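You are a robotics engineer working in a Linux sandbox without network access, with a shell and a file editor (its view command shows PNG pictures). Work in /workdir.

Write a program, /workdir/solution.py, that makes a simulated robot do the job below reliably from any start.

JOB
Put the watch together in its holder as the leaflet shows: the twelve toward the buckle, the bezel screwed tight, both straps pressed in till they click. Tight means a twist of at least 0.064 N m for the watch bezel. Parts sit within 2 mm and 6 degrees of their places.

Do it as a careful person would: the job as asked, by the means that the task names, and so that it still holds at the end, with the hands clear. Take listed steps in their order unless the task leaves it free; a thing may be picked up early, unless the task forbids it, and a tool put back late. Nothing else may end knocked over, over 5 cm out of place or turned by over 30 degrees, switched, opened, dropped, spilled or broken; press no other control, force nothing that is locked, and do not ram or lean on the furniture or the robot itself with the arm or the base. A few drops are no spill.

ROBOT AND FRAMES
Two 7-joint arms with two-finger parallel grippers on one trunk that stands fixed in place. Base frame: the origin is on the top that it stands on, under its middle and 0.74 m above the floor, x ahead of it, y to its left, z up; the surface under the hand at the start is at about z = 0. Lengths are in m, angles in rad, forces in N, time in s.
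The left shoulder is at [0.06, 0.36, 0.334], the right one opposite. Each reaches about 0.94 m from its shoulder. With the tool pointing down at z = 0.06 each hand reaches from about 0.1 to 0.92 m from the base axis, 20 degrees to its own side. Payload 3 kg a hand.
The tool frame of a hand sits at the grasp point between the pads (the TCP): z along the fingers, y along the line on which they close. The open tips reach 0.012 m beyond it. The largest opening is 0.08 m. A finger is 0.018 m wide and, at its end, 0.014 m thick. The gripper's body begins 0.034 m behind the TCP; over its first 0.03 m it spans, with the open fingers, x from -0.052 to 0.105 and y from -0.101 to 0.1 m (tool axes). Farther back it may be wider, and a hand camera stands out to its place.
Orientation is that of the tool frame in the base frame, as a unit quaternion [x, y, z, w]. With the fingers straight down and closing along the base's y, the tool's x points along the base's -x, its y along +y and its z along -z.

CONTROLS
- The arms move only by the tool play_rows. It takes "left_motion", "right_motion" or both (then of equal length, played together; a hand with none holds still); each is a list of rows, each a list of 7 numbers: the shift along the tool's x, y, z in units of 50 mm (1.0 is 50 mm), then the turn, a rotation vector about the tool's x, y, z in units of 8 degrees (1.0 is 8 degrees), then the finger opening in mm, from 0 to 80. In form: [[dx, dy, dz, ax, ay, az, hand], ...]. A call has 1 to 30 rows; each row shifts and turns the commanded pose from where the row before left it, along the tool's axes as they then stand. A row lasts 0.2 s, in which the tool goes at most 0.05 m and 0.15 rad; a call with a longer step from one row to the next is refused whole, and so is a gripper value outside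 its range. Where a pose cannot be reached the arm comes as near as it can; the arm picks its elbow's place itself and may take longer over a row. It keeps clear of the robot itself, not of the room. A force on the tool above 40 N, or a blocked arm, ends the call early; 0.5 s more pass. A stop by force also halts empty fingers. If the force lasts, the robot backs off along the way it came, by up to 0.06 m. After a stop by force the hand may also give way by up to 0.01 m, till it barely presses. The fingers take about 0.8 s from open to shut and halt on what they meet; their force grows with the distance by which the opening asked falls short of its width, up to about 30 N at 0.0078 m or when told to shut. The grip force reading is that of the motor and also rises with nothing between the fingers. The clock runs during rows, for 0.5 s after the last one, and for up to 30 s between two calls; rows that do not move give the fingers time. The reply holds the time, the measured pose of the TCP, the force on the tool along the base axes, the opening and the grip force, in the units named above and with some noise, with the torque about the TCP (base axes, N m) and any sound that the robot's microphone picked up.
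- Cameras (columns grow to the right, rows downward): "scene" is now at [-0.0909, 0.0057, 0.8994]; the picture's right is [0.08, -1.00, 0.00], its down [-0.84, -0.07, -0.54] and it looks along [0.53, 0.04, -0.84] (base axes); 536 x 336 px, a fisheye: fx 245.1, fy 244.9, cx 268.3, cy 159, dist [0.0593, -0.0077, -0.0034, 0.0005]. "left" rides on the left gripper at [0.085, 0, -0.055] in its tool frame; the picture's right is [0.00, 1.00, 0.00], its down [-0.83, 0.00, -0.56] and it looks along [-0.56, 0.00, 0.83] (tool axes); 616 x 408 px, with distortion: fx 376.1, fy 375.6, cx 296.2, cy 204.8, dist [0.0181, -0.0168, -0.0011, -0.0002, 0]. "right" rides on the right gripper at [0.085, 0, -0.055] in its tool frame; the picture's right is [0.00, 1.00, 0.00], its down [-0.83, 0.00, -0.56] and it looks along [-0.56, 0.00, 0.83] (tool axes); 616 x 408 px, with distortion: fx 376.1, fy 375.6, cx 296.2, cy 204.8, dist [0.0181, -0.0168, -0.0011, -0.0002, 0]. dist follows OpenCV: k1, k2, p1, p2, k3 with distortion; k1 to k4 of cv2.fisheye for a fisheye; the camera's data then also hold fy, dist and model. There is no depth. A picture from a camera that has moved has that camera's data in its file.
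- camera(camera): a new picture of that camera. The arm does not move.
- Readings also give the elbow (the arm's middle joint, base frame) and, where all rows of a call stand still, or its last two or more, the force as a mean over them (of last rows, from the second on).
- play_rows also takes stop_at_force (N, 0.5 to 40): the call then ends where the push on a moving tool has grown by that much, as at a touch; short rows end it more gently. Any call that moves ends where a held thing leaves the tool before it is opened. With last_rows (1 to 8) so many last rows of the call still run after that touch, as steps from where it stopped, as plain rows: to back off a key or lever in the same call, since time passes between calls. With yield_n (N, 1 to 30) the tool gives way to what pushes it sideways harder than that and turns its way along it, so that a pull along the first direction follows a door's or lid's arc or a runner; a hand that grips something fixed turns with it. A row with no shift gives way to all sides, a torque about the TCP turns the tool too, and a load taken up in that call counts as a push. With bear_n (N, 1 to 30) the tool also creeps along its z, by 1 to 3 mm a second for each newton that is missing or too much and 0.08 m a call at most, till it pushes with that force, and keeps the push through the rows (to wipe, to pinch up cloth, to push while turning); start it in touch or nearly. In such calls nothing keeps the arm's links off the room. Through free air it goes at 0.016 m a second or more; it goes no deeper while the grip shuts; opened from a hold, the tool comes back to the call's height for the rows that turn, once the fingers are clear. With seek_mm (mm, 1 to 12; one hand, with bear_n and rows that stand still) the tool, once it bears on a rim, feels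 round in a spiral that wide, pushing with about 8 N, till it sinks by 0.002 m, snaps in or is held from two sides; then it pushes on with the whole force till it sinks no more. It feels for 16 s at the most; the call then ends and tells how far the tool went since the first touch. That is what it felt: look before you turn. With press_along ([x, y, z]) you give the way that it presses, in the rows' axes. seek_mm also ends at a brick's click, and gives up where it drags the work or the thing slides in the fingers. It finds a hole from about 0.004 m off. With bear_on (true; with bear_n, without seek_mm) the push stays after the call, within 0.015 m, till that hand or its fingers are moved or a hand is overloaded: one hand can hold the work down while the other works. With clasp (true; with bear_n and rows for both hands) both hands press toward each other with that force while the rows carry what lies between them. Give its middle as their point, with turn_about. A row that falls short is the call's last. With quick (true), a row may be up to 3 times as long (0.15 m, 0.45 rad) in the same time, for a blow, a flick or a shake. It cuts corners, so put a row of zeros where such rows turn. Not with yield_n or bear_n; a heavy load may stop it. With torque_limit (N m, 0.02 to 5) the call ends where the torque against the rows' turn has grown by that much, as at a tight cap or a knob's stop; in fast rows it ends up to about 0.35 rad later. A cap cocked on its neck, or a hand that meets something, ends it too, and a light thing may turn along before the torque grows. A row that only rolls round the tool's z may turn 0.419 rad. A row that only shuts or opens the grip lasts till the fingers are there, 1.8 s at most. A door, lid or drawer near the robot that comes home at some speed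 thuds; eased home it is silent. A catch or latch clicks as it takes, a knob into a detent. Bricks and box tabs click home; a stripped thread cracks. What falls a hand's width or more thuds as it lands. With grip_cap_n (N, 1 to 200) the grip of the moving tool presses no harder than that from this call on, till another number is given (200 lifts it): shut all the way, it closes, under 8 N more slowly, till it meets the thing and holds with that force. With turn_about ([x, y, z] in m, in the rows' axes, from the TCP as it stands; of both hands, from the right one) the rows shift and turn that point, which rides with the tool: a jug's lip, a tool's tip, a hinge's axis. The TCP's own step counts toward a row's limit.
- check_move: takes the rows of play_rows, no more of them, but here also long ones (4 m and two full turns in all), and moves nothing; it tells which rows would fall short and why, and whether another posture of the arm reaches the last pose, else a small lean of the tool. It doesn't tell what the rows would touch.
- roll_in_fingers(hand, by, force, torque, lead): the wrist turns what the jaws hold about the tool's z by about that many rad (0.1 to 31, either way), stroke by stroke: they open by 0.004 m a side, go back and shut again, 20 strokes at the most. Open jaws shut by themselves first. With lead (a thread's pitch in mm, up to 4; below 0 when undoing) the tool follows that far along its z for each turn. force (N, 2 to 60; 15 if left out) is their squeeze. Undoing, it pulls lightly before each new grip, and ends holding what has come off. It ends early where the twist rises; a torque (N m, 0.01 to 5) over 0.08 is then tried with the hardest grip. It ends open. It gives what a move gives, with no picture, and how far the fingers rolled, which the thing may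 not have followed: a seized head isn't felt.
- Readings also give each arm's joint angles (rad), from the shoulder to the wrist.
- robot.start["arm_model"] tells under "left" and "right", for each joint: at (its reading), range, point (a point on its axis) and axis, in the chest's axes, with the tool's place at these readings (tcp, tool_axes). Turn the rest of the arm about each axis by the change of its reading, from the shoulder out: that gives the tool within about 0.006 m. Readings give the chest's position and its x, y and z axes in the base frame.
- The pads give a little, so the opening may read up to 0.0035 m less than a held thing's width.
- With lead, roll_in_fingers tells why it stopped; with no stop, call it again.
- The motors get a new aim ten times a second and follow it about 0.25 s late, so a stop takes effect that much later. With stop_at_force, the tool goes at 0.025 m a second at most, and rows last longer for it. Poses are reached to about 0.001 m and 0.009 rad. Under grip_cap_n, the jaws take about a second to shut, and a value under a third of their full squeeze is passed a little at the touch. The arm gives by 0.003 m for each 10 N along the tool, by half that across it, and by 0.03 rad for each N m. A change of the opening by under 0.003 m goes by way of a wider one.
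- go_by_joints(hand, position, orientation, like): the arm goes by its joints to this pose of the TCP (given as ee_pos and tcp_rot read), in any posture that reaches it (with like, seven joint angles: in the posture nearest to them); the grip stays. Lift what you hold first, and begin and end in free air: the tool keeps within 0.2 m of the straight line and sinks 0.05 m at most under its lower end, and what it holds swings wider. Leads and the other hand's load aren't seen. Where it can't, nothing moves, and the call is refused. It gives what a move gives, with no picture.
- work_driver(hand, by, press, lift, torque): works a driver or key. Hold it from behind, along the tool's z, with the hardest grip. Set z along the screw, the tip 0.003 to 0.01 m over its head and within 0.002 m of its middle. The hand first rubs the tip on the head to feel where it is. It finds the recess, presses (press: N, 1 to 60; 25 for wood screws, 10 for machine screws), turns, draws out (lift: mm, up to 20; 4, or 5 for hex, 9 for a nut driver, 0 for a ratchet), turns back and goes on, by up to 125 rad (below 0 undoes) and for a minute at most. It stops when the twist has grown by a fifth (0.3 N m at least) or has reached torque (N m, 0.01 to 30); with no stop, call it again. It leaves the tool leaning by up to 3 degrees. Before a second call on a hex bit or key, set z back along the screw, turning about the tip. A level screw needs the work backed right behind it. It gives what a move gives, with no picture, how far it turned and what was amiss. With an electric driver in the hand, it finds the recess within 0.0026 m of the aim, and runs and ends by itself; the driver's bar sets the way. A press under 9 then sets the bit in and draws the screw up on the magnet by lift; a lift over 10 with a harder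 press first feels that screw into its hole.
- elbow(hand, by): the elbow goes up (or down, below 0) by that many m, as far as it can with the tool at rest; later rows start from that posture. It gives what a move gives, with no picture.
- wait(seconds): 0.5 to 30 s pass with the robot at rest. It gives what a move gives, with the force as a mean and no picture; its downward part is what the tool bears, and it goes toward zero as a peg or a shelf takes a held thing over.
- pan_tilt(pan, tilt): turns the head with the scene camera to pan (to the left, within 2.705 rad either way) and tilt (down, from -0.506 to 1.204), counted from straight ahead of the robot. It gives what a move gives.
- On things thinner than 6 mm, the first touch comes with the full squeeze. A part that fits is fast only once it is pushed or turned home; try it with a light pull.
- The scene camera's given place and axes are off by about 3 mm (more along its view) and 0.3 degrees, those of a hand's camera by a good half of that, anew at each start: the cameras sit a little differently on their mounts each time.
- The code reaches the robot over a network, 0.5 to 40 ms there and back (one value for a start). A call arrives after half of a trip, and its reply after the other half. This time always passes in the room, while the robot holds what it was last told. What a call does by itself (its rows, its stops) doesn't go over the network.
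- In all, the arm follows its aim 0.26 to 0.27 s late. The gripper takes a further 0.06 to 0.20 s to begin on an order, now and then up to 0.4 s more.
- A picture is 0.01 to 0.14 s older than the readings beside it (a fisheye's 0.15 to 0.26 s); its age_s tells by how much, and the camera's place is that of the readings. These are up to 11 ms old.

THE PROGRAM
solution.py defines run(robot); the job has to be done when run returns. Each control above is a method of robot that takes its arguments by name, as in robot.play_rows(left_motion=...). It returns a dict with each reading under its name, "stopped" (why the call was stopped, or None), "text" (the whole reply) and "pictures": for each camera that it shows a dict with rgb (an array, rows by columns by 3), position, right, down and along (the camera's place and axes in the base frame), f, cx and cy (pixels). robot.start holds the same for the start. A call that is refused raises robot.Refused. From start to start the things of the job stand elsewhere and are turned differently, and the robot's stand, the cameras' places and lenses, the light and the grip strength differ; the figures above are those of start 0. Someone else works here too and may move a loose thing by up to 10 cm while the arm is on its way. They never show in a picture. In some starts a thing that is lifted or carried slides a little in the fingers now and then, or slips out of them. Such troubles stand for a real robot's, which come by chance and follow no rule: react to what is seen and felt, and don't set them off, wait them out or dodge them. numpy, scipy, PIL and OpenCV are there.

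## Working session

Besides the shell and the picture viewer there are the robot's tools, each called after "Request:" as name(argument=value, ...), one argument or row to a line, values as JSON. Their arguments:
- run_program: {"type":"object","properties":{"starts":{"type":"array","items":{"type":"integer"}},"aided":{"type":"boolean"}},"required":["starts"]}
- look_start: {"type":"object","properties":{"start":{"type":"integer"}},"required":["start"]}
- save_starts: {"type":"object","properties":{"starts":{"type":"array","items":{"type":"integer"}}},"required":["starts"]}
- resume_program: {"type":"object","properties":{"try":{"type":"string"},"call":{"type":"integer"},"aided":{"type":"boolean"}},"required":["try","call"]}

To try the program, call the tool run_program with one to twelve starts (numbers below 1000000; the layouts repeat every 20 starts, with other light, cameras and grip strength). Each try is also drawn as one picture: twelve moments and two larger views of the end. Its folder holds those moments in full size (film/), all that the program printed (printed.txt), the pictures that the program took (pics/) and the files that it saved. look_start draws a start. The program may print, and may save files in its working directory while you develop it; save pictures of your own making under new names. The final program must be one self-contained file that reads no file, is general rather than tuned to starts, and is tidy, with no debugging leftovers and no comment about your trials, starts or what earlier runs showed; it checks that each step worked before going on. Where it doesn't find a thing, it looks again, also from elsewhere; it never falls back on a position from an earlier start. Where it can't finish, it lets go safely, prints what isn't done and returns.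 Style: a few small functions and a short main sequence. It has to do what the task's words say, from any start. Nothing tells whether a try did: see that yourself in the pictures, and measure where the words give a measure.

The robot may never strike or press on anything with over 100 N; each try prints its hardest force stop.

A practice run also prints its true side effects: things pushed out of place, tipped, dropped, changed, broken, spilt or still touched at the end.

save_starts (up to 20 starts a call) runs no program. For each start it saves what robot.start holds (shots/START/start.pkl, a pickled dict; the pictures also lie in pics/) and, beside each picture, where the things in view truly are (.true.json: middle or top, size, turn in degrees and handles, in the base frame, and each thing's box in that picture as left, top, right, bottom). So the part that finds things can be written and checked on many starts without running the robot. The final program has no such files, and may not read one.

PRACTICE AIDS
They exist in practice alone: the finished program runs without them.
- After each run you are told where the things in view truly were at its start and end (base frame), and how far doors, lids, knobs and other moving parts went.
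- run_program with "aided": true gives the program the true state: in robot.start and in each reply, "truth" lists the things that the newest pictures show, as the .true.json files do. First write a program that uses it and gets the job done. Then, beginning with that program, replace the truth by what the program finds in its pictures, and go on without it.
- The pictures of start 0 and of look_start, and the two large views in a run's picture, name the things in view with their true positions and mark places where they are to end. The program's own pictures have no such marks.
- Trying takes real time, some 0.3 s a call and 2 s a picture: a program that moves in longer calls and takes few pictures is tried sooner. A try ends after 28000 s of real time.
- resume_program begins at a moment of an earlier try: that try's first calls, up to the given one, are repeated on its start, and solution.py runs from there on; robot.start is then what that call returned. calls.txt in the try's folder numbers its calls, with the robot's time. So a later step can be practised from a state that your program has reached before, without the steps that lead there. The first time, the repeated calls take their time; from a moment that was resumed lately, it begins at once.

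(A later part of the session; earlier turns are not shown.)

```bash
cd /workdir; cat src/e_bench.py src/f_steps.py src/g_main.py; cat dev/harness.py
```

```text
# ---------------------------------------------------------------- finding things

@dataclass(eq=False)
class Thing:
    name: str
    outline: np.ndarray
    inset: np.ndarray = None            # what shows of it in its seat
    seat: np.ndarray = None             # its place in the case's frame
    mount: Callable = None              # puts it there from the hand
    check: Callable = None              # tells whether it is there
    round: bool = False                 # it looks the same however it is turned
    grip: tuple = (0.0, 0.0, 0.0)       # where the fingertips hold it, mm in its own frame
    width: float = 36.0                 # mm between the fingers
    squeeze: float = 12.0               # N
    turns: tuple = tuple(range(0, 360, 15))     # of the hand on it, degrees
    leans: tuple = (0,)                 # of the hand back toward the robot, degrees, the best first
    frame: np.ndarray = None            # where it was seen last
    home: np.ndarray = None             # where it was seen first, in the case's frame
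    held: np.ndarray = None             # how it lies in the tool's frame
    fast: bool = False                  # it was felt to be screwed or clicked home


class Bench:
    """The board with the case and the loose parts, one arm at work and the other one parked."""

    def __init__(self, robot, parts):
        self.robot, self.parts = robot, parts
        self.arm, self.idle = Arm(robot, 'right'), Arm(robot, 'left')
        self.case = Thing('case', CASE)
        self.middle = None

    def find_board(self):
        for pan, tilt in ((0.15, 1.15), (-0.3, 1.0), (0.6, 1.0), (0.0, 0.7)):
            self.robot.pan_tilt(pan=pan, tilt=tilt)
            views = [View(self.robot.camera(camera='scene')['pictures']['scene'])]
            frame = candidates(MAT, views, (0.35, 0.0), np.arange(0, 180, 10) * DEG, cell=4 * MM)[0]
            if score(MAT, views, frame[None], reach=6 * MM)[0] > 0.3:
                self.middle = place(at_height(frame, 0.0))
                return
        raise Trouble('the board is not in sight')

    def prepare(self):
        """Parks the arms, finds the board and takes stock of what lies on it."""
        self.arm.park()
        self.idle.park()
        self.find_board()
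        self.arm.come(self.middle + STATIONS[0])
        views = self.survey(STATIONS[0])
        self.case.frame = next(iter(self.search(self.case, views)), None)
        self.view_case()
        for part in sorted(self.parts, key=lambda part: part.outline is GLASS):
            for frame in self.search(part, views)[:1]:
                part.frame, part.home = frame, inverse(self.case.frame) @ frame

    def choose(self, routes):
        """The first of routes(arm), lists of tool poses, that an arm can follow. The arms change over if the idle one does better."""
        arms = [self.arm] if self.arm.holding() else [self.arm, self.idle]
        for arm in sorted(arms, key=lambda arm: -arm.room(routes(arm)[0])):
            options = routes(arm)
            if arm is self.idle:
                self.arm.park(facing=self.middle)
                self.arm, self.idle = self.idle, self.arm
                arm.come(self.middle + STATIONS[0])
            if arm.reaches(*options[0]):
                return options[0]
            self.idle.park(facing=place(options[0][0]))
            for route in options:
                if arm.reaches(*route):
                    return route
        raise Trouble('it is out of reach')

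    def pictures(self, routes):
        self.arm.rise()
        views = []
        for tool in self.choose(routes):
            self.arm.move(tool)
            views.append(self.arm.look())
        return views

    def survey(self, station):
        """Two views from above that take in the whole board."""
        self.arm.rise(0.2)
        return self.pictures(lambda arm: [[tool_at(self.middle + station, arm.sign * yaw * DEG) @ pose(y=y) for y in (-0.06, 0.06)]
                                          for yaw in (180, 135, 90)])

    def close_up(self, thing, frame):
        """Two near views of a thing, with the hand clear of the leaflet behind the board and whatever it holds kept level."""
        x, y, z = carried(thing.outline[:, :3], frame).mean(axis=0)

        def routes(arm):
            attitude = pose(*-place(arm.tool())) @ arm.tool() if arm.holding() else tool_at((0, 0, 0), arm.sign * 90 * DEG)
            centres = [pose(min(x + out, self.middle[0] + 0.025), y, z) @ spin(arm.sign * turn * DEG) @ attitude
                       for turn in (0, 45, -45, 90, -90) for out in (0.0, 0.03, 0.06)]
            return [[at_height(centre @ pose(-0.02, side, z - CLEAR), CLEAR) for side in (-0.05, 0.05)] for centre in centres]
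        return self.pictures(routes)

    def search(self, thing, views):
        """Where the thing may be, the best match first. The glass looks like any pale disc, so the other parts' stands are left out."""
        taken = [self.case.frame] if thing.mount is drop_in else []
        if thing.outline is GLASS:
            taken += [self.case.frame @ part.home for part in self.parts if part is not thing and part.home is not None]
        yaws = [split(self.case.frame)[1]] if thing.round else np.arange(0, 360, 10) * DEG
        if thing is self.case and thing.frame is not None:
            yaws = split(thing.frame)[1] + np.arange(-60, 61, 10) * DEG
        fits = [fit(thing.outline, views, guess, within((2, 2, 4), (8, 8, 0 if thing.round else 6)), rounds=16, count=120)
                for guess in candidates(thing.outline, views, self.middle, yaws, count=8)]
        return [frame for frame, quality in sorted(fits, key=lambda found: -found[1])
                if quality > 0.35 and all(apart(frame, other) > 12 * MM for other in taken)]

    def confirm(self, thing, guess):
        """Looks closely; if the thing is there, notes its exact frame and gives the views."""
        views = self.close_up(thing, guess)
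        upright = thing is self.case
        if upright:
            guess = level(guess)
        unhidden = [view.without(carried(HEAD, guess)) for view in views] if upright else views
        for shift, turn in ((2.5, 4), (7, 15)):
            tilt = 0 if upright else turn
            frame, quality = fit(thing.outline, unhidden, guess, within(shift, (tilt, tilt, 0 if thing.round else turn)))
            if quality > GOOD:
                thing.frame = frame
                return views
        return None

    def locate(self, thing):
        """Looks where the thing was, else searches from one station after the other; gives the near views, if it is found."""
        if thing.frame is not None and (views := self.confirm(thing, thing.frame)):
            return views
        tried = []
        for station in STATIONS:
            for guess in self.search(thing, self.survey(station))[:2]:
                if all(apart(guess, other) > 5 * MM for other in tried):
                    tried.append(guess)
                    if views := self.confirm(thing, guess):
                        return views
        return None

    def view_case(self):
        views = self.locate(self.case)
        if not views:
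            raise Trouble('the case is not in sight')
        return views


# ---------------------------------------------------------------- picking up and letting go

def grasp_routes(arm, part, seat):
    """Ways to take a part to its seat, the easiest first. The jaws close level, and share a tilt between picking and placing."""
    ways = []
    for lean in part.leans:
        for turn in part.turns:
            hold = pose(*np.multiply(part.grip, MM)) @ spin(turn * DEG) @ FLIP
            axes = (part.frame @ hold)[:3, :3]
            hold = hold @ pose(turn=(-np.sign(axes[0, 1]) * lean * DEG, -np.arcsin(axes[2, 0]) / 2, 0)) @ pose(z=-TIP)
            pick, put = part.frame @ hold, seat @ hold
            rank = (round(abs(axes[2, 1]) / 0.25), -lean, arm.strain(pick) + arm.strain(put))
            ways.append((rank, [at_height(pick, CLEAR), pick, at_height(pick, CLEAR), at_height(put, CLEAR), put]))
    return [route for _, route in sorted(ways, key=lambda way: way[0])]


def pick_up(bench, part):
    over, grasp = bench.choose(lambda arm: grasp_routes(arm, part, bench.case.frame @ part.seat))[:2]
    arm = bench.arm
    arm.width = part.width + 14
    arm.move(over, raised(grasp, 16))
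    if arm.feel(grasp):
        if arm.tool()[2, 3] > grasp[2, 3] + 5 * MM:
            raise Trouble('something is in the way of the fingers')
        grasp = at_height(grasp, arm.tool()[2, 3] + 0.7 * MM)
    arm.settle(grasp, (1.0, 0.5, 0.7))
    arm.grip(0, grip_cap_n=part.squeeze)
    if abs(arm.read('opening') / MM - part.width) > 2.5:
        arm.grip(part.width + 14)
        raise Trouble('the fingers did not close on it')
    part.held = inverse(arm.tool()) @ part.frame
    arm.move(at_height(arm.tool(), CLEAR), step=8 * MM)


def aim(bench, part):
    """The tool pose that seats the held part, from a fresh look at the case and at how the part lies in the fingers."""
    views = [view.seen_from(bench.arm.mount) for view in bench.view_case()]
    spread = within((2.5, 0.5, 2.5), (1.5, 6, 0 if part.round else 2))
    held, quality = fit(part.outline, views, part.held, spread, pivot=pose(z=0.8 * TIP))
    if quality > 0.5:
        part.held = held
    return bench.case.frame @ part.seat @ inverse(part.held)


def approach(arm, tool, tolerance, tries=12):
    arm.move(at_height(tool, CLEAR), raised(tool, 6), step=0.02)
    arm.settle(raised(tool, 6), 1.2)
    arm.move(tool, step=2 * MM)
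    arm.settle(tool, tolerance, tries)


def let_go(arm, part):
    arm.grip(part.width + 10)
    arm.rise()


def put_back(arm, part):
    tool = part.frame @ inverse(part.held)
    arm.rise()
    arm.move(at_height(tool, CLEAR))
    arm.feel(tool)
    let_go(arm, part)


# ---------------------------------------------------------------- the parts that lie loose in the case

def tips_at(tool, height):
    """The tool moved up or down till the lowest corner of its fingertips is at this height."""
    lowest = carried(np.array([(9 * MM, 0, TIP), (-9 * MM, 0, TIP)]), tool)[:, 2].min()
    return pose(z=height - lowest) @ tool


def drop_in(bench, part):
    """The fingers do not fit into the case, so they let the part go just over its mouth."""
    low = tips_at(aim(bench, part), bench.case.frame[2, 3] + 1.5 * MM)
    approach(bench.arm, raised(low, 3), (0.8, 0.8, 1.5))
    if not bench.arm.feel(low, step=1.5 * MM):
        bench.arm.settle(low, (0.8, 0.8, 1.0))
    let_go(bench.arm, part)


def over_case(bench, yaw, millimetres):
    return tips_at(tool_at(place(bench.case.frame), bench.arm.sign * yaw * DEG), bench.case.frame[2, 3] + millimetres * MM)


def nudge(bench):
    """Draws the fingertips together just over the mouth, to push in a part that hangs on its edge."""
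    bench.view_case()
    for yaw in (45, 135):
        tool = over_case(bench, yaw, 1.0)
        bench.arm.width = 72.0
        approach(bench.arm, raised(tool, 10), 1.0)
        bench.arm.feel(tool, step=1.5 * MM)
        bench.arm.grip(35, grip_cap_n=3)
        bench.arm.grip(50)
        bench.arm.rise()


def looks_seated(bench, part):
    views = bench.view_case()
    seat = bench.case.frame @ part.seat
    frame, quality = fit(part.inset, views, seat, within(1.2, (3, 3, 0 if part.round else 4)))
    error = inverse(seat) @ frame
    return quality > 0.5 and np.linalg.norm(place(error)) < 2 * MM and Rotation.from_matrix(error[:3, :3]).magnitude() < 6 * DEG


def feels_seated(bench, part):
    """The glass hardly shows, so the shut fingers feel whether its top is level with the mouth."""
    bench.view_case()
    arm = bench.arm
    arm.width = 0.0
    approach(arm, over_case(bench, 90, 7), 1.0)
    arm.feel(over_case(bench, 90, -3), force=2.5, step=1 * MM)
    top = arm.tool()[2, 3] - over_case(bench, 90, 0)[2, 3]
    arm.rise()
    arm.grip(60)
    return -0.9 * MM < top < 1.7 * MM


# ---------------------------------------------------------------- the bezel and the straps

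def screw_on(bench, part):
    arm, tool = bench.arm, aim(bench, part)
    approach(arm, raised(tool, 7), (0.4, 0.4, 1.0), tries=25)
    arm.play([], rest=10, bear_n=4)
    if arm.tool()[2, 3] > raised(tool, 4.5)[2, 3]:
        raise Trouble('it does not go onto the thread')
    for _ in range(9):
        arm.reply, arm.width = arm.robot.roll_in_fingers(hand=arm.side, by=2.2, force=15, torque=TIGHT, lead=1), 70.0
        if arm.reply['stopped']:
            break
        arm.move(tool_at((*place(bench.case.frame)[:2], arm.tool()[2, 3]), (arm.sign * 90 + 60) * DEG))
    part.fast = 'twist' in (arm.reply['stopped'] or '')
    arm.rise()


def press_in(bench, part):
    """Presses the rolled end down between the lugs, each time a little to another side, till it clicks."""
    arm, tool = bench.arm, aim(bench, part)
    seat = bench.case.frame @ part.seat
    approach(arm, raised(tool, 9), (0.6, 0.6, 1.5))
    for along, across in ((0, 0), (0, 0.7), (0, -0.7), (-1, 0)):
        goal = seat @ pose(along * MM, across * MM) @ inverse(seat) @ tool
        arm.move(raised(goal, 5.5), step=2 * MM)
        arm.settle(raised(goal, 5.5), (0.5, 0.3, 1.0), tries=25)
        arm.feel(raised(goal, -3), force=5, step=1.5 * MM)
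        if 'snap' in str(arm.reply.get('heard')):
            part.fast = True
            let_go(arm, part)
            return
    raise Trouble('it does not click in')


def is_fast(bench, part):
    return part.fast and looks_seated(bench, part)


# ---------------------------------------------------------------- the job

def watch_parts():
    """The parts in the order of the leaflet."""
    strap = dict(mount=press_in, check=is_fast, grip=(24, 0, -1.5), width=20, squeeze=20, turns=(0, 180), leans=(12, 8, 4, 0))
    lugs = pose(25.3 * MM, 0, -10 * MM)
    return [
        Thing('spacer ring', SPACER, SPACER_INSET, pose(z=-9 * MM), drop_in, looks_seated, round=True, grip=(0, 0, -1)),
        Thing('movement', DIAL, DIAL_INSET, pose(z=-9 * MM), drop_in, looks_seated, grip=(0, 0, 1)),
        Thing('dial rim', RIM, RIM, pose(z=-4 * MM), drop_in, looks_seated, round=True, grip=(0, 0, -2)),
        Thing('glass', GLASS, None, pose(z=-2 * MM), drop_in, feels_seated, round=True, grip=(0, 0, -2)),
        Thing('bezel', BEZEL, BEZEL_INSET, pose(z=-5 * MM), screw_on, is_fast, round=True, grip=(0, 0, 3.3), width=47, squeeze=15),
        Thing('buckle strap', BUCKLE_STRAP, BUCKLE_STRAP, lugs, **strap),
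        Thing('long strap', LONG_STRAP, LONG_STRAP, spin(np.pi) @ lugs, **strap)]


def assemble(bench, part):
    for _ in range(4):
        try:
            if not bench.arm.holding() and bench.locate(part):
                pick_up(bench, part)
            if bench.arm.holding():
                part.mount(bench, part)
            elif part.mount is drop_in:
                nudge(bench)
        except Trouble as trouble:
            print(f'{part.name}: {trouble}; trying again')
            bench.arm.rise()
        if not bench.arm.holding() and part.check(bench, part):
            return
    raise Trouble(f'the {part.name} could not be fitted')


def run(robot):
    parts = watch_parts()
    bench, undone = Bench(robot, parts), list(parts)
    try:
        bench.prepare()
        while undone:
            assemble(bench, undone[0])
            undone.pop(0)
        print('The watch is together.')
    except (Trouble, robot.Refused) as trouble:
        print(f'Stopped: {trouble}. Not done: {", ".join(part.name for part in undone)}.')
    try:
        if bench.arm.holding():
            put_back(bench.arm, undone[0])
        bench.arm.park()
    except (Trouble, robot.Refused) as trouble:
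        print(f'The hand could not be drawn back: {trouble}.')


# ======== development harness
import pickle as _pickle, time as _time, sys as _sys
np.set_printoptions(suppress=True, linewidth=220, precision=1, sign=' ')
_LOG = open('log.txt', 'w'); _SHOTS = []; _ST = dict(n=0, truth={}, t=0, pics=0)
def _log(*a): print(f"[{_ST['n']:3d} {_ST['t']:4.0f}s]", *a, file=_LOG, flush=True)
def _desc(f):
    t, y = split(f if f[2, 2] > 0 else f @ FLIP); return np.r_[place(f) * 1000, t[:2] / DEG, y / DEG]
class _Spy:
    def __init__(s, r): s._r = r; s.start = r.start; s.Refused = r.Refused
    def __getattr__(s, k):
        def call(**kw):
            _ST['n'] += 1
            out = getattr(s._r, k)(**kw)
            _ST['t'] = out.get('t', _ST['t'])
            if out.get('stopped') or out.get('heard') or k == 'roll_in_fingers':
                side = 'left' if 'left_motion' in kw or kw.get('hand') == 'left' else 'right'
                _log('   ', k, (out.get('stopped') or '')[:110], 'HEARD', out.get('heard'), np.array(out[side + '_ee_pos']) * 1000, out[side + '_force'], out.get('fingers rolled', ''), np.array(out[side + '_joint angles']))
            for t in out.get('truth') or []:
                if 'size' in t and 'leaflet' not in t['name']:
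                    v = np.r_[np.array(t['centre']) * 1000, t['yaw'], t['tilt']]
                    if t['name'] not in _ST['truth'] or np.abs(v - _ST['truth'][t['name']]).max() > 1.1:
                        if t['name'] in _ST['truth']: _log('        truth', t['name'], v)
                        _ST['truth'][t['name']] = v
            return out
        return call
def _name(E): return next((k for k, v in globals().items() if v is E and k.isupper()), '?')
_fit = fit
def fit(edges, views, guess, spread, pivot=None, **kw):
    f, q = _fit(edges, views, guess, spread, pivot, **kw)
    if 'count' not in kw:
        d = inverse(guess) @ f
        hand = pivot is not None and edges is not OPEN_PADS
        _log('  fit', _name(edges), 'IN HAND' if hand else _desc(f), f'q={q:.2f}', 'moved', (place(f) - place(guess)) * 1000,
             (guess[:3, :3] @ Rotation.from_matrix(d[:3, :3]).as_rotvec()) / DEG, f'q0={score(edges, views, guess[None])[0]:.2f}')
        _SHOTS.append(dict(fit=_name(edges), views=[v.picture.get('_id') for v in views], guess=guess, frame=f, hand=hand, q=q, n=_ST['n']))
    return f, q
_look = Arm.look
def _look2(self):
    v = _look(self); v.picture['_id'] = len(_SHOTS)
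    p = dict(v.picture); p['rgb'] = cv2.imencode('.png', p['rgb'])[1]
    _SHOTS.append(dict(pic=p, tool=self.tool(), mount=self.mount, opening=self.read('opening'), side=self.side, n=_ST['n']))
    return v
Arm.look = _look2
def _wrap(owner, name):
    f = owner[name] if isinstance(owner, dict) else getattr(owner, name)
    def g(*a, **k):
        n0 = _ST['n']
        if name not in ('settle', 'feel', 'grip'): _log('>', name, *[x.name for x in a if isinstance(x, Thing)])
        r = f(*a, **k)
        if name in ('settle', 'feel'): _log('   ', name, a[0].side, _ST['n'] - n0, 'calls, err', place(inverse(a[1]) @ a[0].tool()) * 1000, 'at', _desc(a[0].tool()), r or '')
        elif name == 'grip': _log('    grip', a[1], a[0].read('opening'), a[0].read('finger_force'), a[0].read('force'), a[0].side, np.array(a[0].read('joint angles')))
        elif isinstance(r, (bool, np.bool_)): _log('<', name, r)
        elif name == 'search': _log('<', name, *[_desc(x) for x in r[:2]])
        return r
    if isinstance(owner, dict): owner[name] = g
    else: setattr(owner, name, g)
for _n in ('settle', 'feel', 'grip', 'come'): _wrap(Arm, _n)
for _n in ('survey', 'search'): _wrap(Bench, _n)
for _n in ('pick_up', 'drop_in', 'nudge', 'looks_seated', 'feels_seated', 'screw_on', 'press_in', 'put_back'): _wrap(globals(), _n)
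_run = run
def run(robot):
    t0 = _time.time()
    try: _run(_Spy(robot))
    finally:
        _pickle.dump(_SHOTS, open('shots.pkl', 'wb'))
        print('calls', _ST['n'], 'robot s', round(_ST['t']), 'real s', round(_time.time() - t0))
```

```bash
cd /workdir; ls runs | tail -30; cat dev/ld.py; ls dev; cat dev/exp_drop.py; ls shots | head -40
```

```text
012_start8
013_start8
014_start8
015_start8
016_start8
017_start8
018_start8
019_start8
020_start0
021_start4
022_start20
022_start24
022_start34
022_start43
022_start51
022_start66
022_start79
022_start90
023_start100
023_start28
024_start100
025_start108
025_start120
026_start29
026_start30
026_start31
026_start35
027_start33
027_start44
028_start33
import sys, pickle, glob, time
exec(''.join(open(f'/workdir/src/{n}.py').read() for n in ('a_head','b_parts','c_view')))
np.set_printoptions(suppress=True, linewidth=200, precision=2)
STARTS = (20,24,34,43,51,66,79,90)
OFF = dict(case=(-0.05,0,.041),spacer=(-0.045,0.165,.0275),movement=(.015,.1,.028),glass=(.025,0,.025),rim=(.015,-.1,.025),bezel=(-.045,-.168,.0305),buckle=(0.079,-0.113,0.024),long=(0.079,0.111,0.024))
def _hide(self, tool, opening):
    f = FINGER_HULL + [0, opening / 2, 0]
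    self.clear = self.without(carried(f, tool)).without(carried(f * [1, -1, 1], tool)).clear
View.hide_fingers = _hide
def calib(s):
    v = View(s['pic'])
    seen, sc = fit(OPEN_PADS, [v], s['tool'], within(2.5, 0.2), rounds=40)
    return inverse(seen) @ v.frame, sc
def load(k):
    S = pickle.load(open(f'/workdir/runs/022_start{k}/data.pkl','rb'))
    mv=[t for t in [x for x in S if x['tag']=='survey'][0]['truth'] if t['name']=='watch movement'][0]['centre']
    B=np.array([round((mv[0]-0.0155)/0.0125)*0.0125+0.0005,mv[1]-0.1,0])
    M = {s['side']: calib(s)[0] for s in S if s['tag']=='start'}
    for s in S:
        if s['side']!='scene':
            s['view'] = View(s['pic']); s['view'].frame = s['tool'] @ M[s['side']]; s['view'].hide_fingers(s['tool'], s['opening'])
    return S, B
def u8(a): return np.clip(np.nan_to_num(a),0,255).astype(np.uint8)
def show(tiles, cols, name='/workdir/pics/z.png'):
    tiles = [u8(t) for t in tiles]
    while len(tiles)%cols: tiles.append(np.zeros_like(tiles[0]))
    cv2.imwrite(name, np.vstack([np.hstack(tiles[i:i+cols]) for i in range(0,len(tiles),cols)])[:,:,::-1])
def top(v, frame, half, res):
    hx, hy = np.broadcast_to(half, 2)
    X, Y = np.meshgrid(np.arange(-hx, hx+res/2, res), -np.arange(-hy, hy+res/2, res))
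    P = np.stack([X,Y,0*X],-1) @ frame[:3,:3].T + place(frame)
    return cv2.remap(v.picture['rgb'], v.pixels(P), None, cv2.INTER_CUBIC)
def draw(v, edges, frame, half=100, zoom=1.5):
    cam = place(inverse(frame) @ v.frame); P = edges[:,:3]-np.outer((np.sum((cam-edges[:,:3])*edges[:,3:6],1)>0)*edges[:,6], UP)
    uv = v.pixels(P @ frame[:3,:3].T + place(frame)); c = (uv.max(0)+uv.min(0))/2
    A = np.array([[zoom,0,half*zoom-zoom*c[0]],[0,zoom,half*zoom-zoom*c[1]]])
    im = cv2.warpAffine(v.picture['rgb']*(0.6+0.4*v.clear[...,None]), A, (int(2*half*zoom),)*2, flags=cv2.INTER_CUBIC); im = u8(im*1.2).copy()
    for q in uv: cv2.circle(im, tuple(np.round((A@[*q,1])*16).astype(int)), 12, (0,255,255), -1, cv2.LINE_AA, 4)
    return im
def desc(f, ref=np.zeros(3)):
    t, y = split(f); return np.r_[(place(f)-ref)*1000, t[:2]/DEG, y/DEG]
_M8 = None
def old(f):
    global _M8
    if _M8 is None:
        s = pickle.load(open('/workdir/shots/8/start.pkl','rb'))
        _M8 = calib(dict(pic=s['pictures']['right'], tool=pose(*s['right_ee_pos'],turn=Rotation.from_quat(s['right_tcp_rot']).as_rotvec())))[0]
    S = pickle.load(open(f'/workdir/runs/{f}.pkl','rb'))
    for s in S:
        s['tool'] = pose(*s['pos'],turn=Rotation.from_quat(s['quat']).as_rotvec())
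        s['view'] = View(s['pic']); s['view'].frame = s['tool'] @ _M8; s['view'].hide_fingers(s['tool'], s['opening'])
    return S
TRUE = dict(case=(-0.05,0,.041,-90),spacer=(-0.045,0.165,.023,0),movement=(.015,.1,.023,-115),rim=(.015,-.1,.023,0),bezel=(-.045,-.168,.023,0),buckle=(0.079,-0.068,0.021,-90),long=(0.079,0.0575,0.021,90),glass=(.025,0,.023,0))
def truef(B,tag): t=TRUE[tag]; return pose(*(B+t[:3]))@spin(t[3]*DEG)
EDG = dict(case=CASE,spacer=SPACER,movement=DIAL,rim=RIM,bezel=BEZEL,buckle=BUCKLE_STRAP,long=LONG_STRAP,glass=GLASS)
ORI = ('case','movement','buckle','long')
def shots(run):
    S = pickle.load(open(f'/workdir/runs/{run}/shots.pkl','rb'))
    for s in S:
        if 'pic' in s:
            p = dict(s['pic']); p['rgb'] = cv2.imdecode(p['rgb'], 1); s['pic'] = p
    def view(i):
        s = S[i]
        if 'view' not in s:
            v = View(s['pic']); v.frame = s['tool'] @ s['mount']; v.hide_fingers(s['tool'], s['opening']); s['view'] = v
        return s['view']
    return S, view
def samples(kind, tag, name='set.pkl', _c={}):
    if name not in _c: _c[name] = pickle.load(open('/workdir/dev/'+name,'rb'))
    out=[]
    for o in _c[name]:
        if o[0]==kind and o[1]==tag:
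            V=[]
            for p,f,tool,op in o[2]:
                p=dict(p); p['rgb']=cv2.imdecode(p['rgb'],1); v=View(p); v.frame=f; v.hide_fingers(tool,op); V.append(v)
            out.append((V,o[3],o[4]))
    return out
exp_drop.py
exp_hover.py
exp_roll.py
fix0R.npy
geo.py
harness.py
ld.py
lib0.py
lib1.py
mk.py
o1.txt
set.pkl
t1.py
t10.py
t11.py
t12.py
t13.py
t14.py
t15.py
t16.py
t17.py
t18.py
t19.py
t2.py
t20.py
t21.py
t22.py
t23.py
t3.py
t4.py
t5.py
t6.py
t7.py
t8.py
t9.py

# ======== experiment: how do dropped parts come to rest
def _run(robot):
    parts = watch_parts(); bench = Bench(robot, parts)
    rnd = np.random.default_rng(int(abs(robot.start['right_ee_pos'][0]) * 1e4 + robot.start['pictures']['scene']['rgb'].sum() % 1000))
    bench.prepare()
    for part in parts:
        try:
            part.squeeze = max(part.squeeze, 12)
            if not bench.confirm(part, part.frame): print(part.name, 'not at home'); continue
            over, grasp = bench.choose(lambda arm: grasp_routes(arm, part, bench.case.frame @ part.seat))[:2]
            arm = bench.arm; arm.width = part.width + 14
            arm.move(over, raised(grasp, 16)); arm.feel(grasp); arm.settle(grasp, (1.5, 1, 1)); arm.grip(0, grip_cap_n=part.squeeze)
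            part.held = inverse(arm.tool()) @ part.frame
            rows = arm.rows([at_height(arm.tool(), 0.066), at_height(bench.case.frame @ part.seat @ inverse(part.held), 0.066)], 0.008)
            k = int(rnd.integers(2, len(rows)))
            rows = rows[:k + 2]
            for r in rows[k:]: r[6] = part.width + 10
            arm.width = part.width + 10
            try: arm.play(rows, rest=5)
            except Trouble as t: print('  ', t); arm.grip(part.width + 10, rest=4)
            spot = level(arm.tool() @ part.held); spot[2, 3] = 0.012
            arm.rise()
            views = bench.close_up(part, spot); truth = arm.reply.get('truth')
            views += bench.survey(STATIONS[0]); truth = truth + arm.reply.get('truth')
            key = dict(zip([p.name for p in parts], ['spacer', 'watch movement', 'dial rim', 'glass', 'bezel', 'buckle', 'long']))[part.name]
            t = next((t for t in truth if key in t['name'] and 'size' in t), None)
            print(part.name, 'let go at', (place(spot) - place(bench.case.frame))[:2] * 1000, '->', t and (np.array(t['centre']) * 1000 - np.r_[place(bench.case.frame)[:2] * 1000, 0], t['yaw'], t['tilt']))
            _SHOTS.append(dict(drop=part.name, spot=spot, case=bench.case.frame, truth=t, all=truth, views=[v.picture['_id'] for v in views], n=_ST['n']))
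        except Trouble as t:
            print(part.name, 'trouble', t); bench.arm.grip(60); bench.arm.rise()
0
1
10
11
12
13
14
15
16
17
18
19
2
3
4
5
6
7
8
9
```

Request:
look_start(
  start=0,
)

```text
t: 0.0
left_ee_pos: [0.5067, 0.2658, 0.3564]
left_tcp_rot: [0.0, 1.0, 0.0, 0.0]
left_force: [0.4, -0.1, 1.0]
left_ft_torque: [-0.02, 0.01, -0.02]
left_opening: 0.0801
left_finger_force: 0.0
left_joint angles: [0.082, -0.295, 0.117, 2.325, 0.038, 1.11, 0.178]
left_elbow: [0.0456, 0.3496, 0.6585]
right_ee_pos: [0.5834, -0.2128, 0.3321]
right_tcp_rot: [0.0, 1.0, 0.0, 0.0]
right_force: [-0.8, -0.1, 0.1]
right_ft_torque: [-0.02, 0.01, 0.0]
right_opening: 0.0801
right_finger_force: 0.0
right_joint angles: [0.194, -0.01, 0.08, 2.08, 0.002, 1.07, 0.274]
right_elbow: [0.1355, -0.3392, 0.6513]
chest position: [0.0, 0.0001, 0.334]
chest axes: [[1.0, 0.0, 0.0], [0.0, 1.0, 0.0], [0.0, 0.0, 1.0]]
head pan, tilt: [0.082, 1.005]
pictures: runs/029_start0/pics/000_scene.png, runs/029_start0/pics/000_right.png, runs/029_start0/pics/000_left.png
```

View /workdir/runs/029_start0/pics/000_scene.png

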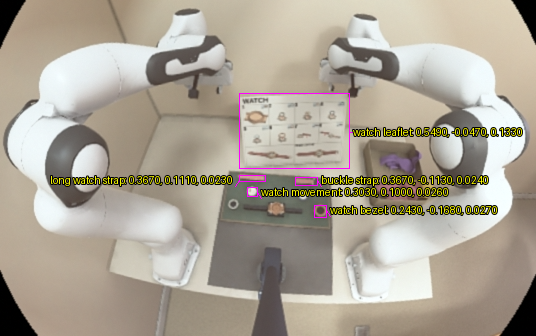

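```bash
cd /workdir; ls runs/027_start33 runs/027_start33/film runs/027_start33/pics | head -80; cat dev/exp_roll.py dev/exp_hover.py; cat shots/0/pics/*scene*.true.json | head -c 5000
```

```text
runs/027_start33:
calls.txt
film
film.png
log.txt
pics
printed.txt
shots.pkl
solution.py

runs/027_start33/film:
00_0s.png
01_19s.png
02_51s.png
03_73s.png
04_99s.png
05_118s.png
06_149s.png
07_175s.png
08_216s.png
09_270s.png
10_324s.png
11_389s.png

runs/027_start33/pics:
000_left.json
000_left.png
000_right.json
000_right.png
000_scene.json
000_scene.png
005_scene.json
005_scene.png
010_right.json
010_right.png
012_right.json
012_right.png
016_right.json
016_right.png
018_right.json
018_right.png
022_right.json
022_right.png
024_right.json
024_right.png
033_right.json
033_right.png
035_right.json
035_right.png
038_right.json
038_right.png
040_right.json
040_right.png
044_right.json
044_right.png
047_right.json
047_right.png
056_right.json
056_right.png
058_right.json
058_right.png
062_right.json
062_right.png
064_right.json
064_right.png
073_right.json
073_right.png
075_right.json
075_right.png
077_right.json
077_right.png
079_right.json
079_right.png
084_right.json
084_right.png
086_right.json
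086_right.png
096_right.json
096_right.png
098_right.json

def run(robot):
    np.set_printoptions(suppress=True, precision=1, linewidth=200)
    def show(tag, r):
        t = pose(*r['left_ee_pos'], turn=Rotation.from_quat(r['left_tcp_rot']).as_rotvec()); tl, y = split(t @ FLIP)
        print(tag, round(r['t']), place(t)*1000, tl[:2]/DEG, round(y/DEG), r['left_force'], r['left_ft_torque'], r['left_opening'], (r.get('stopped') or '')[:50], r.get('fingers rolled'))
        print('    ', [(x['name'][-8:], [round(c*1000) for c in x['centre']], x['yaw'], x['tilt']) for x in r.get('truth', []) if 'size' in x and 'strap' not in x['name'] and 'leaflet' not in x['name']])
    show('start', robot.start)
    show('grip', robot.play_rows(left_motion=[[0,0,0,0,0,0,0]]*2, grip_cap_n=15))
    for i in range(14):
        r = robot.play_rows(left_motion=[[0,0,0,0,0,0.5,0]]*2, torque_limit=0.1); show('turn', r)
        if r['stopped']: break
    for i in range(3):
        show('more', robot.play_rows(left_motion=[[0,0,0,0,0,0.15,0]]*2))
    show('open', robot.play_rows(left_motion=[[0,0,0,0,0,0,70]]*2))

# ======== experiment: pictures from just over the seat
_aim = aim
def aim(bench, part):
    arm = bench.arm; ids = []
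    for z in (0.09, 0.078, 0.07, 0.062):
        arm.move(at_height(bench.case.frame @ part.seat @ inverse(part.held), z))
        ids.append(arm.look().picture['_id'])
    held = part.held
    tool = _aim(bench, part)
    _SHOTS.append(dict(hover=part.name, views=ids, held=held, refit=part.held, case=bench.case.frame, n=_ST['n']))
    return tool
{"time_s": 0.0, "things": [{"name": "watch movement", "centre": [0.303, 0.1, 0.026], "size": [0.036, 0.036, 0.005], "yaw": -115.0, "tilt": 0, "foot_top_z": [0.023, 0.028], "box": [247, 187, 257, 196]}, {"name": "watch bezel", "centre": [0.243, -0.168, 0.027], "size": [0.048, 0.048, 0.008], "yaw": -90.0, "tilt": 0, "foot_top_z": [0.023, 0.03], "box": [314, 205, 326, 217]}, {"name": "buckle strap", "centre": [0.367, -0.113, 0.024], "size": [0.09, 0.025, 0.006], "yaw": -90.0, "tilt": 0, "foot_top_z": [0.021, 0.027], "box": [295, 177, 317, 185]}, {"name": "long watch strap", "centre": [0.367, 0.111, 0.023], "size": [0.107, 0.022, 0.005], "yaw": -90.0, "tilt": 0, "foot_top_z": [0.021, 0.026], "box": [239, 175, 265, 181]}, {"name": "watch leaflet", "centre": [0.549, -0.047, 0.133], "size": [0.42, 0.193, 0.265], "yaw": -81.0, "tilt": 0, "foot_top_z": [0.0, 0.265], "box": [239, 93, 349, 168]}]}
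```

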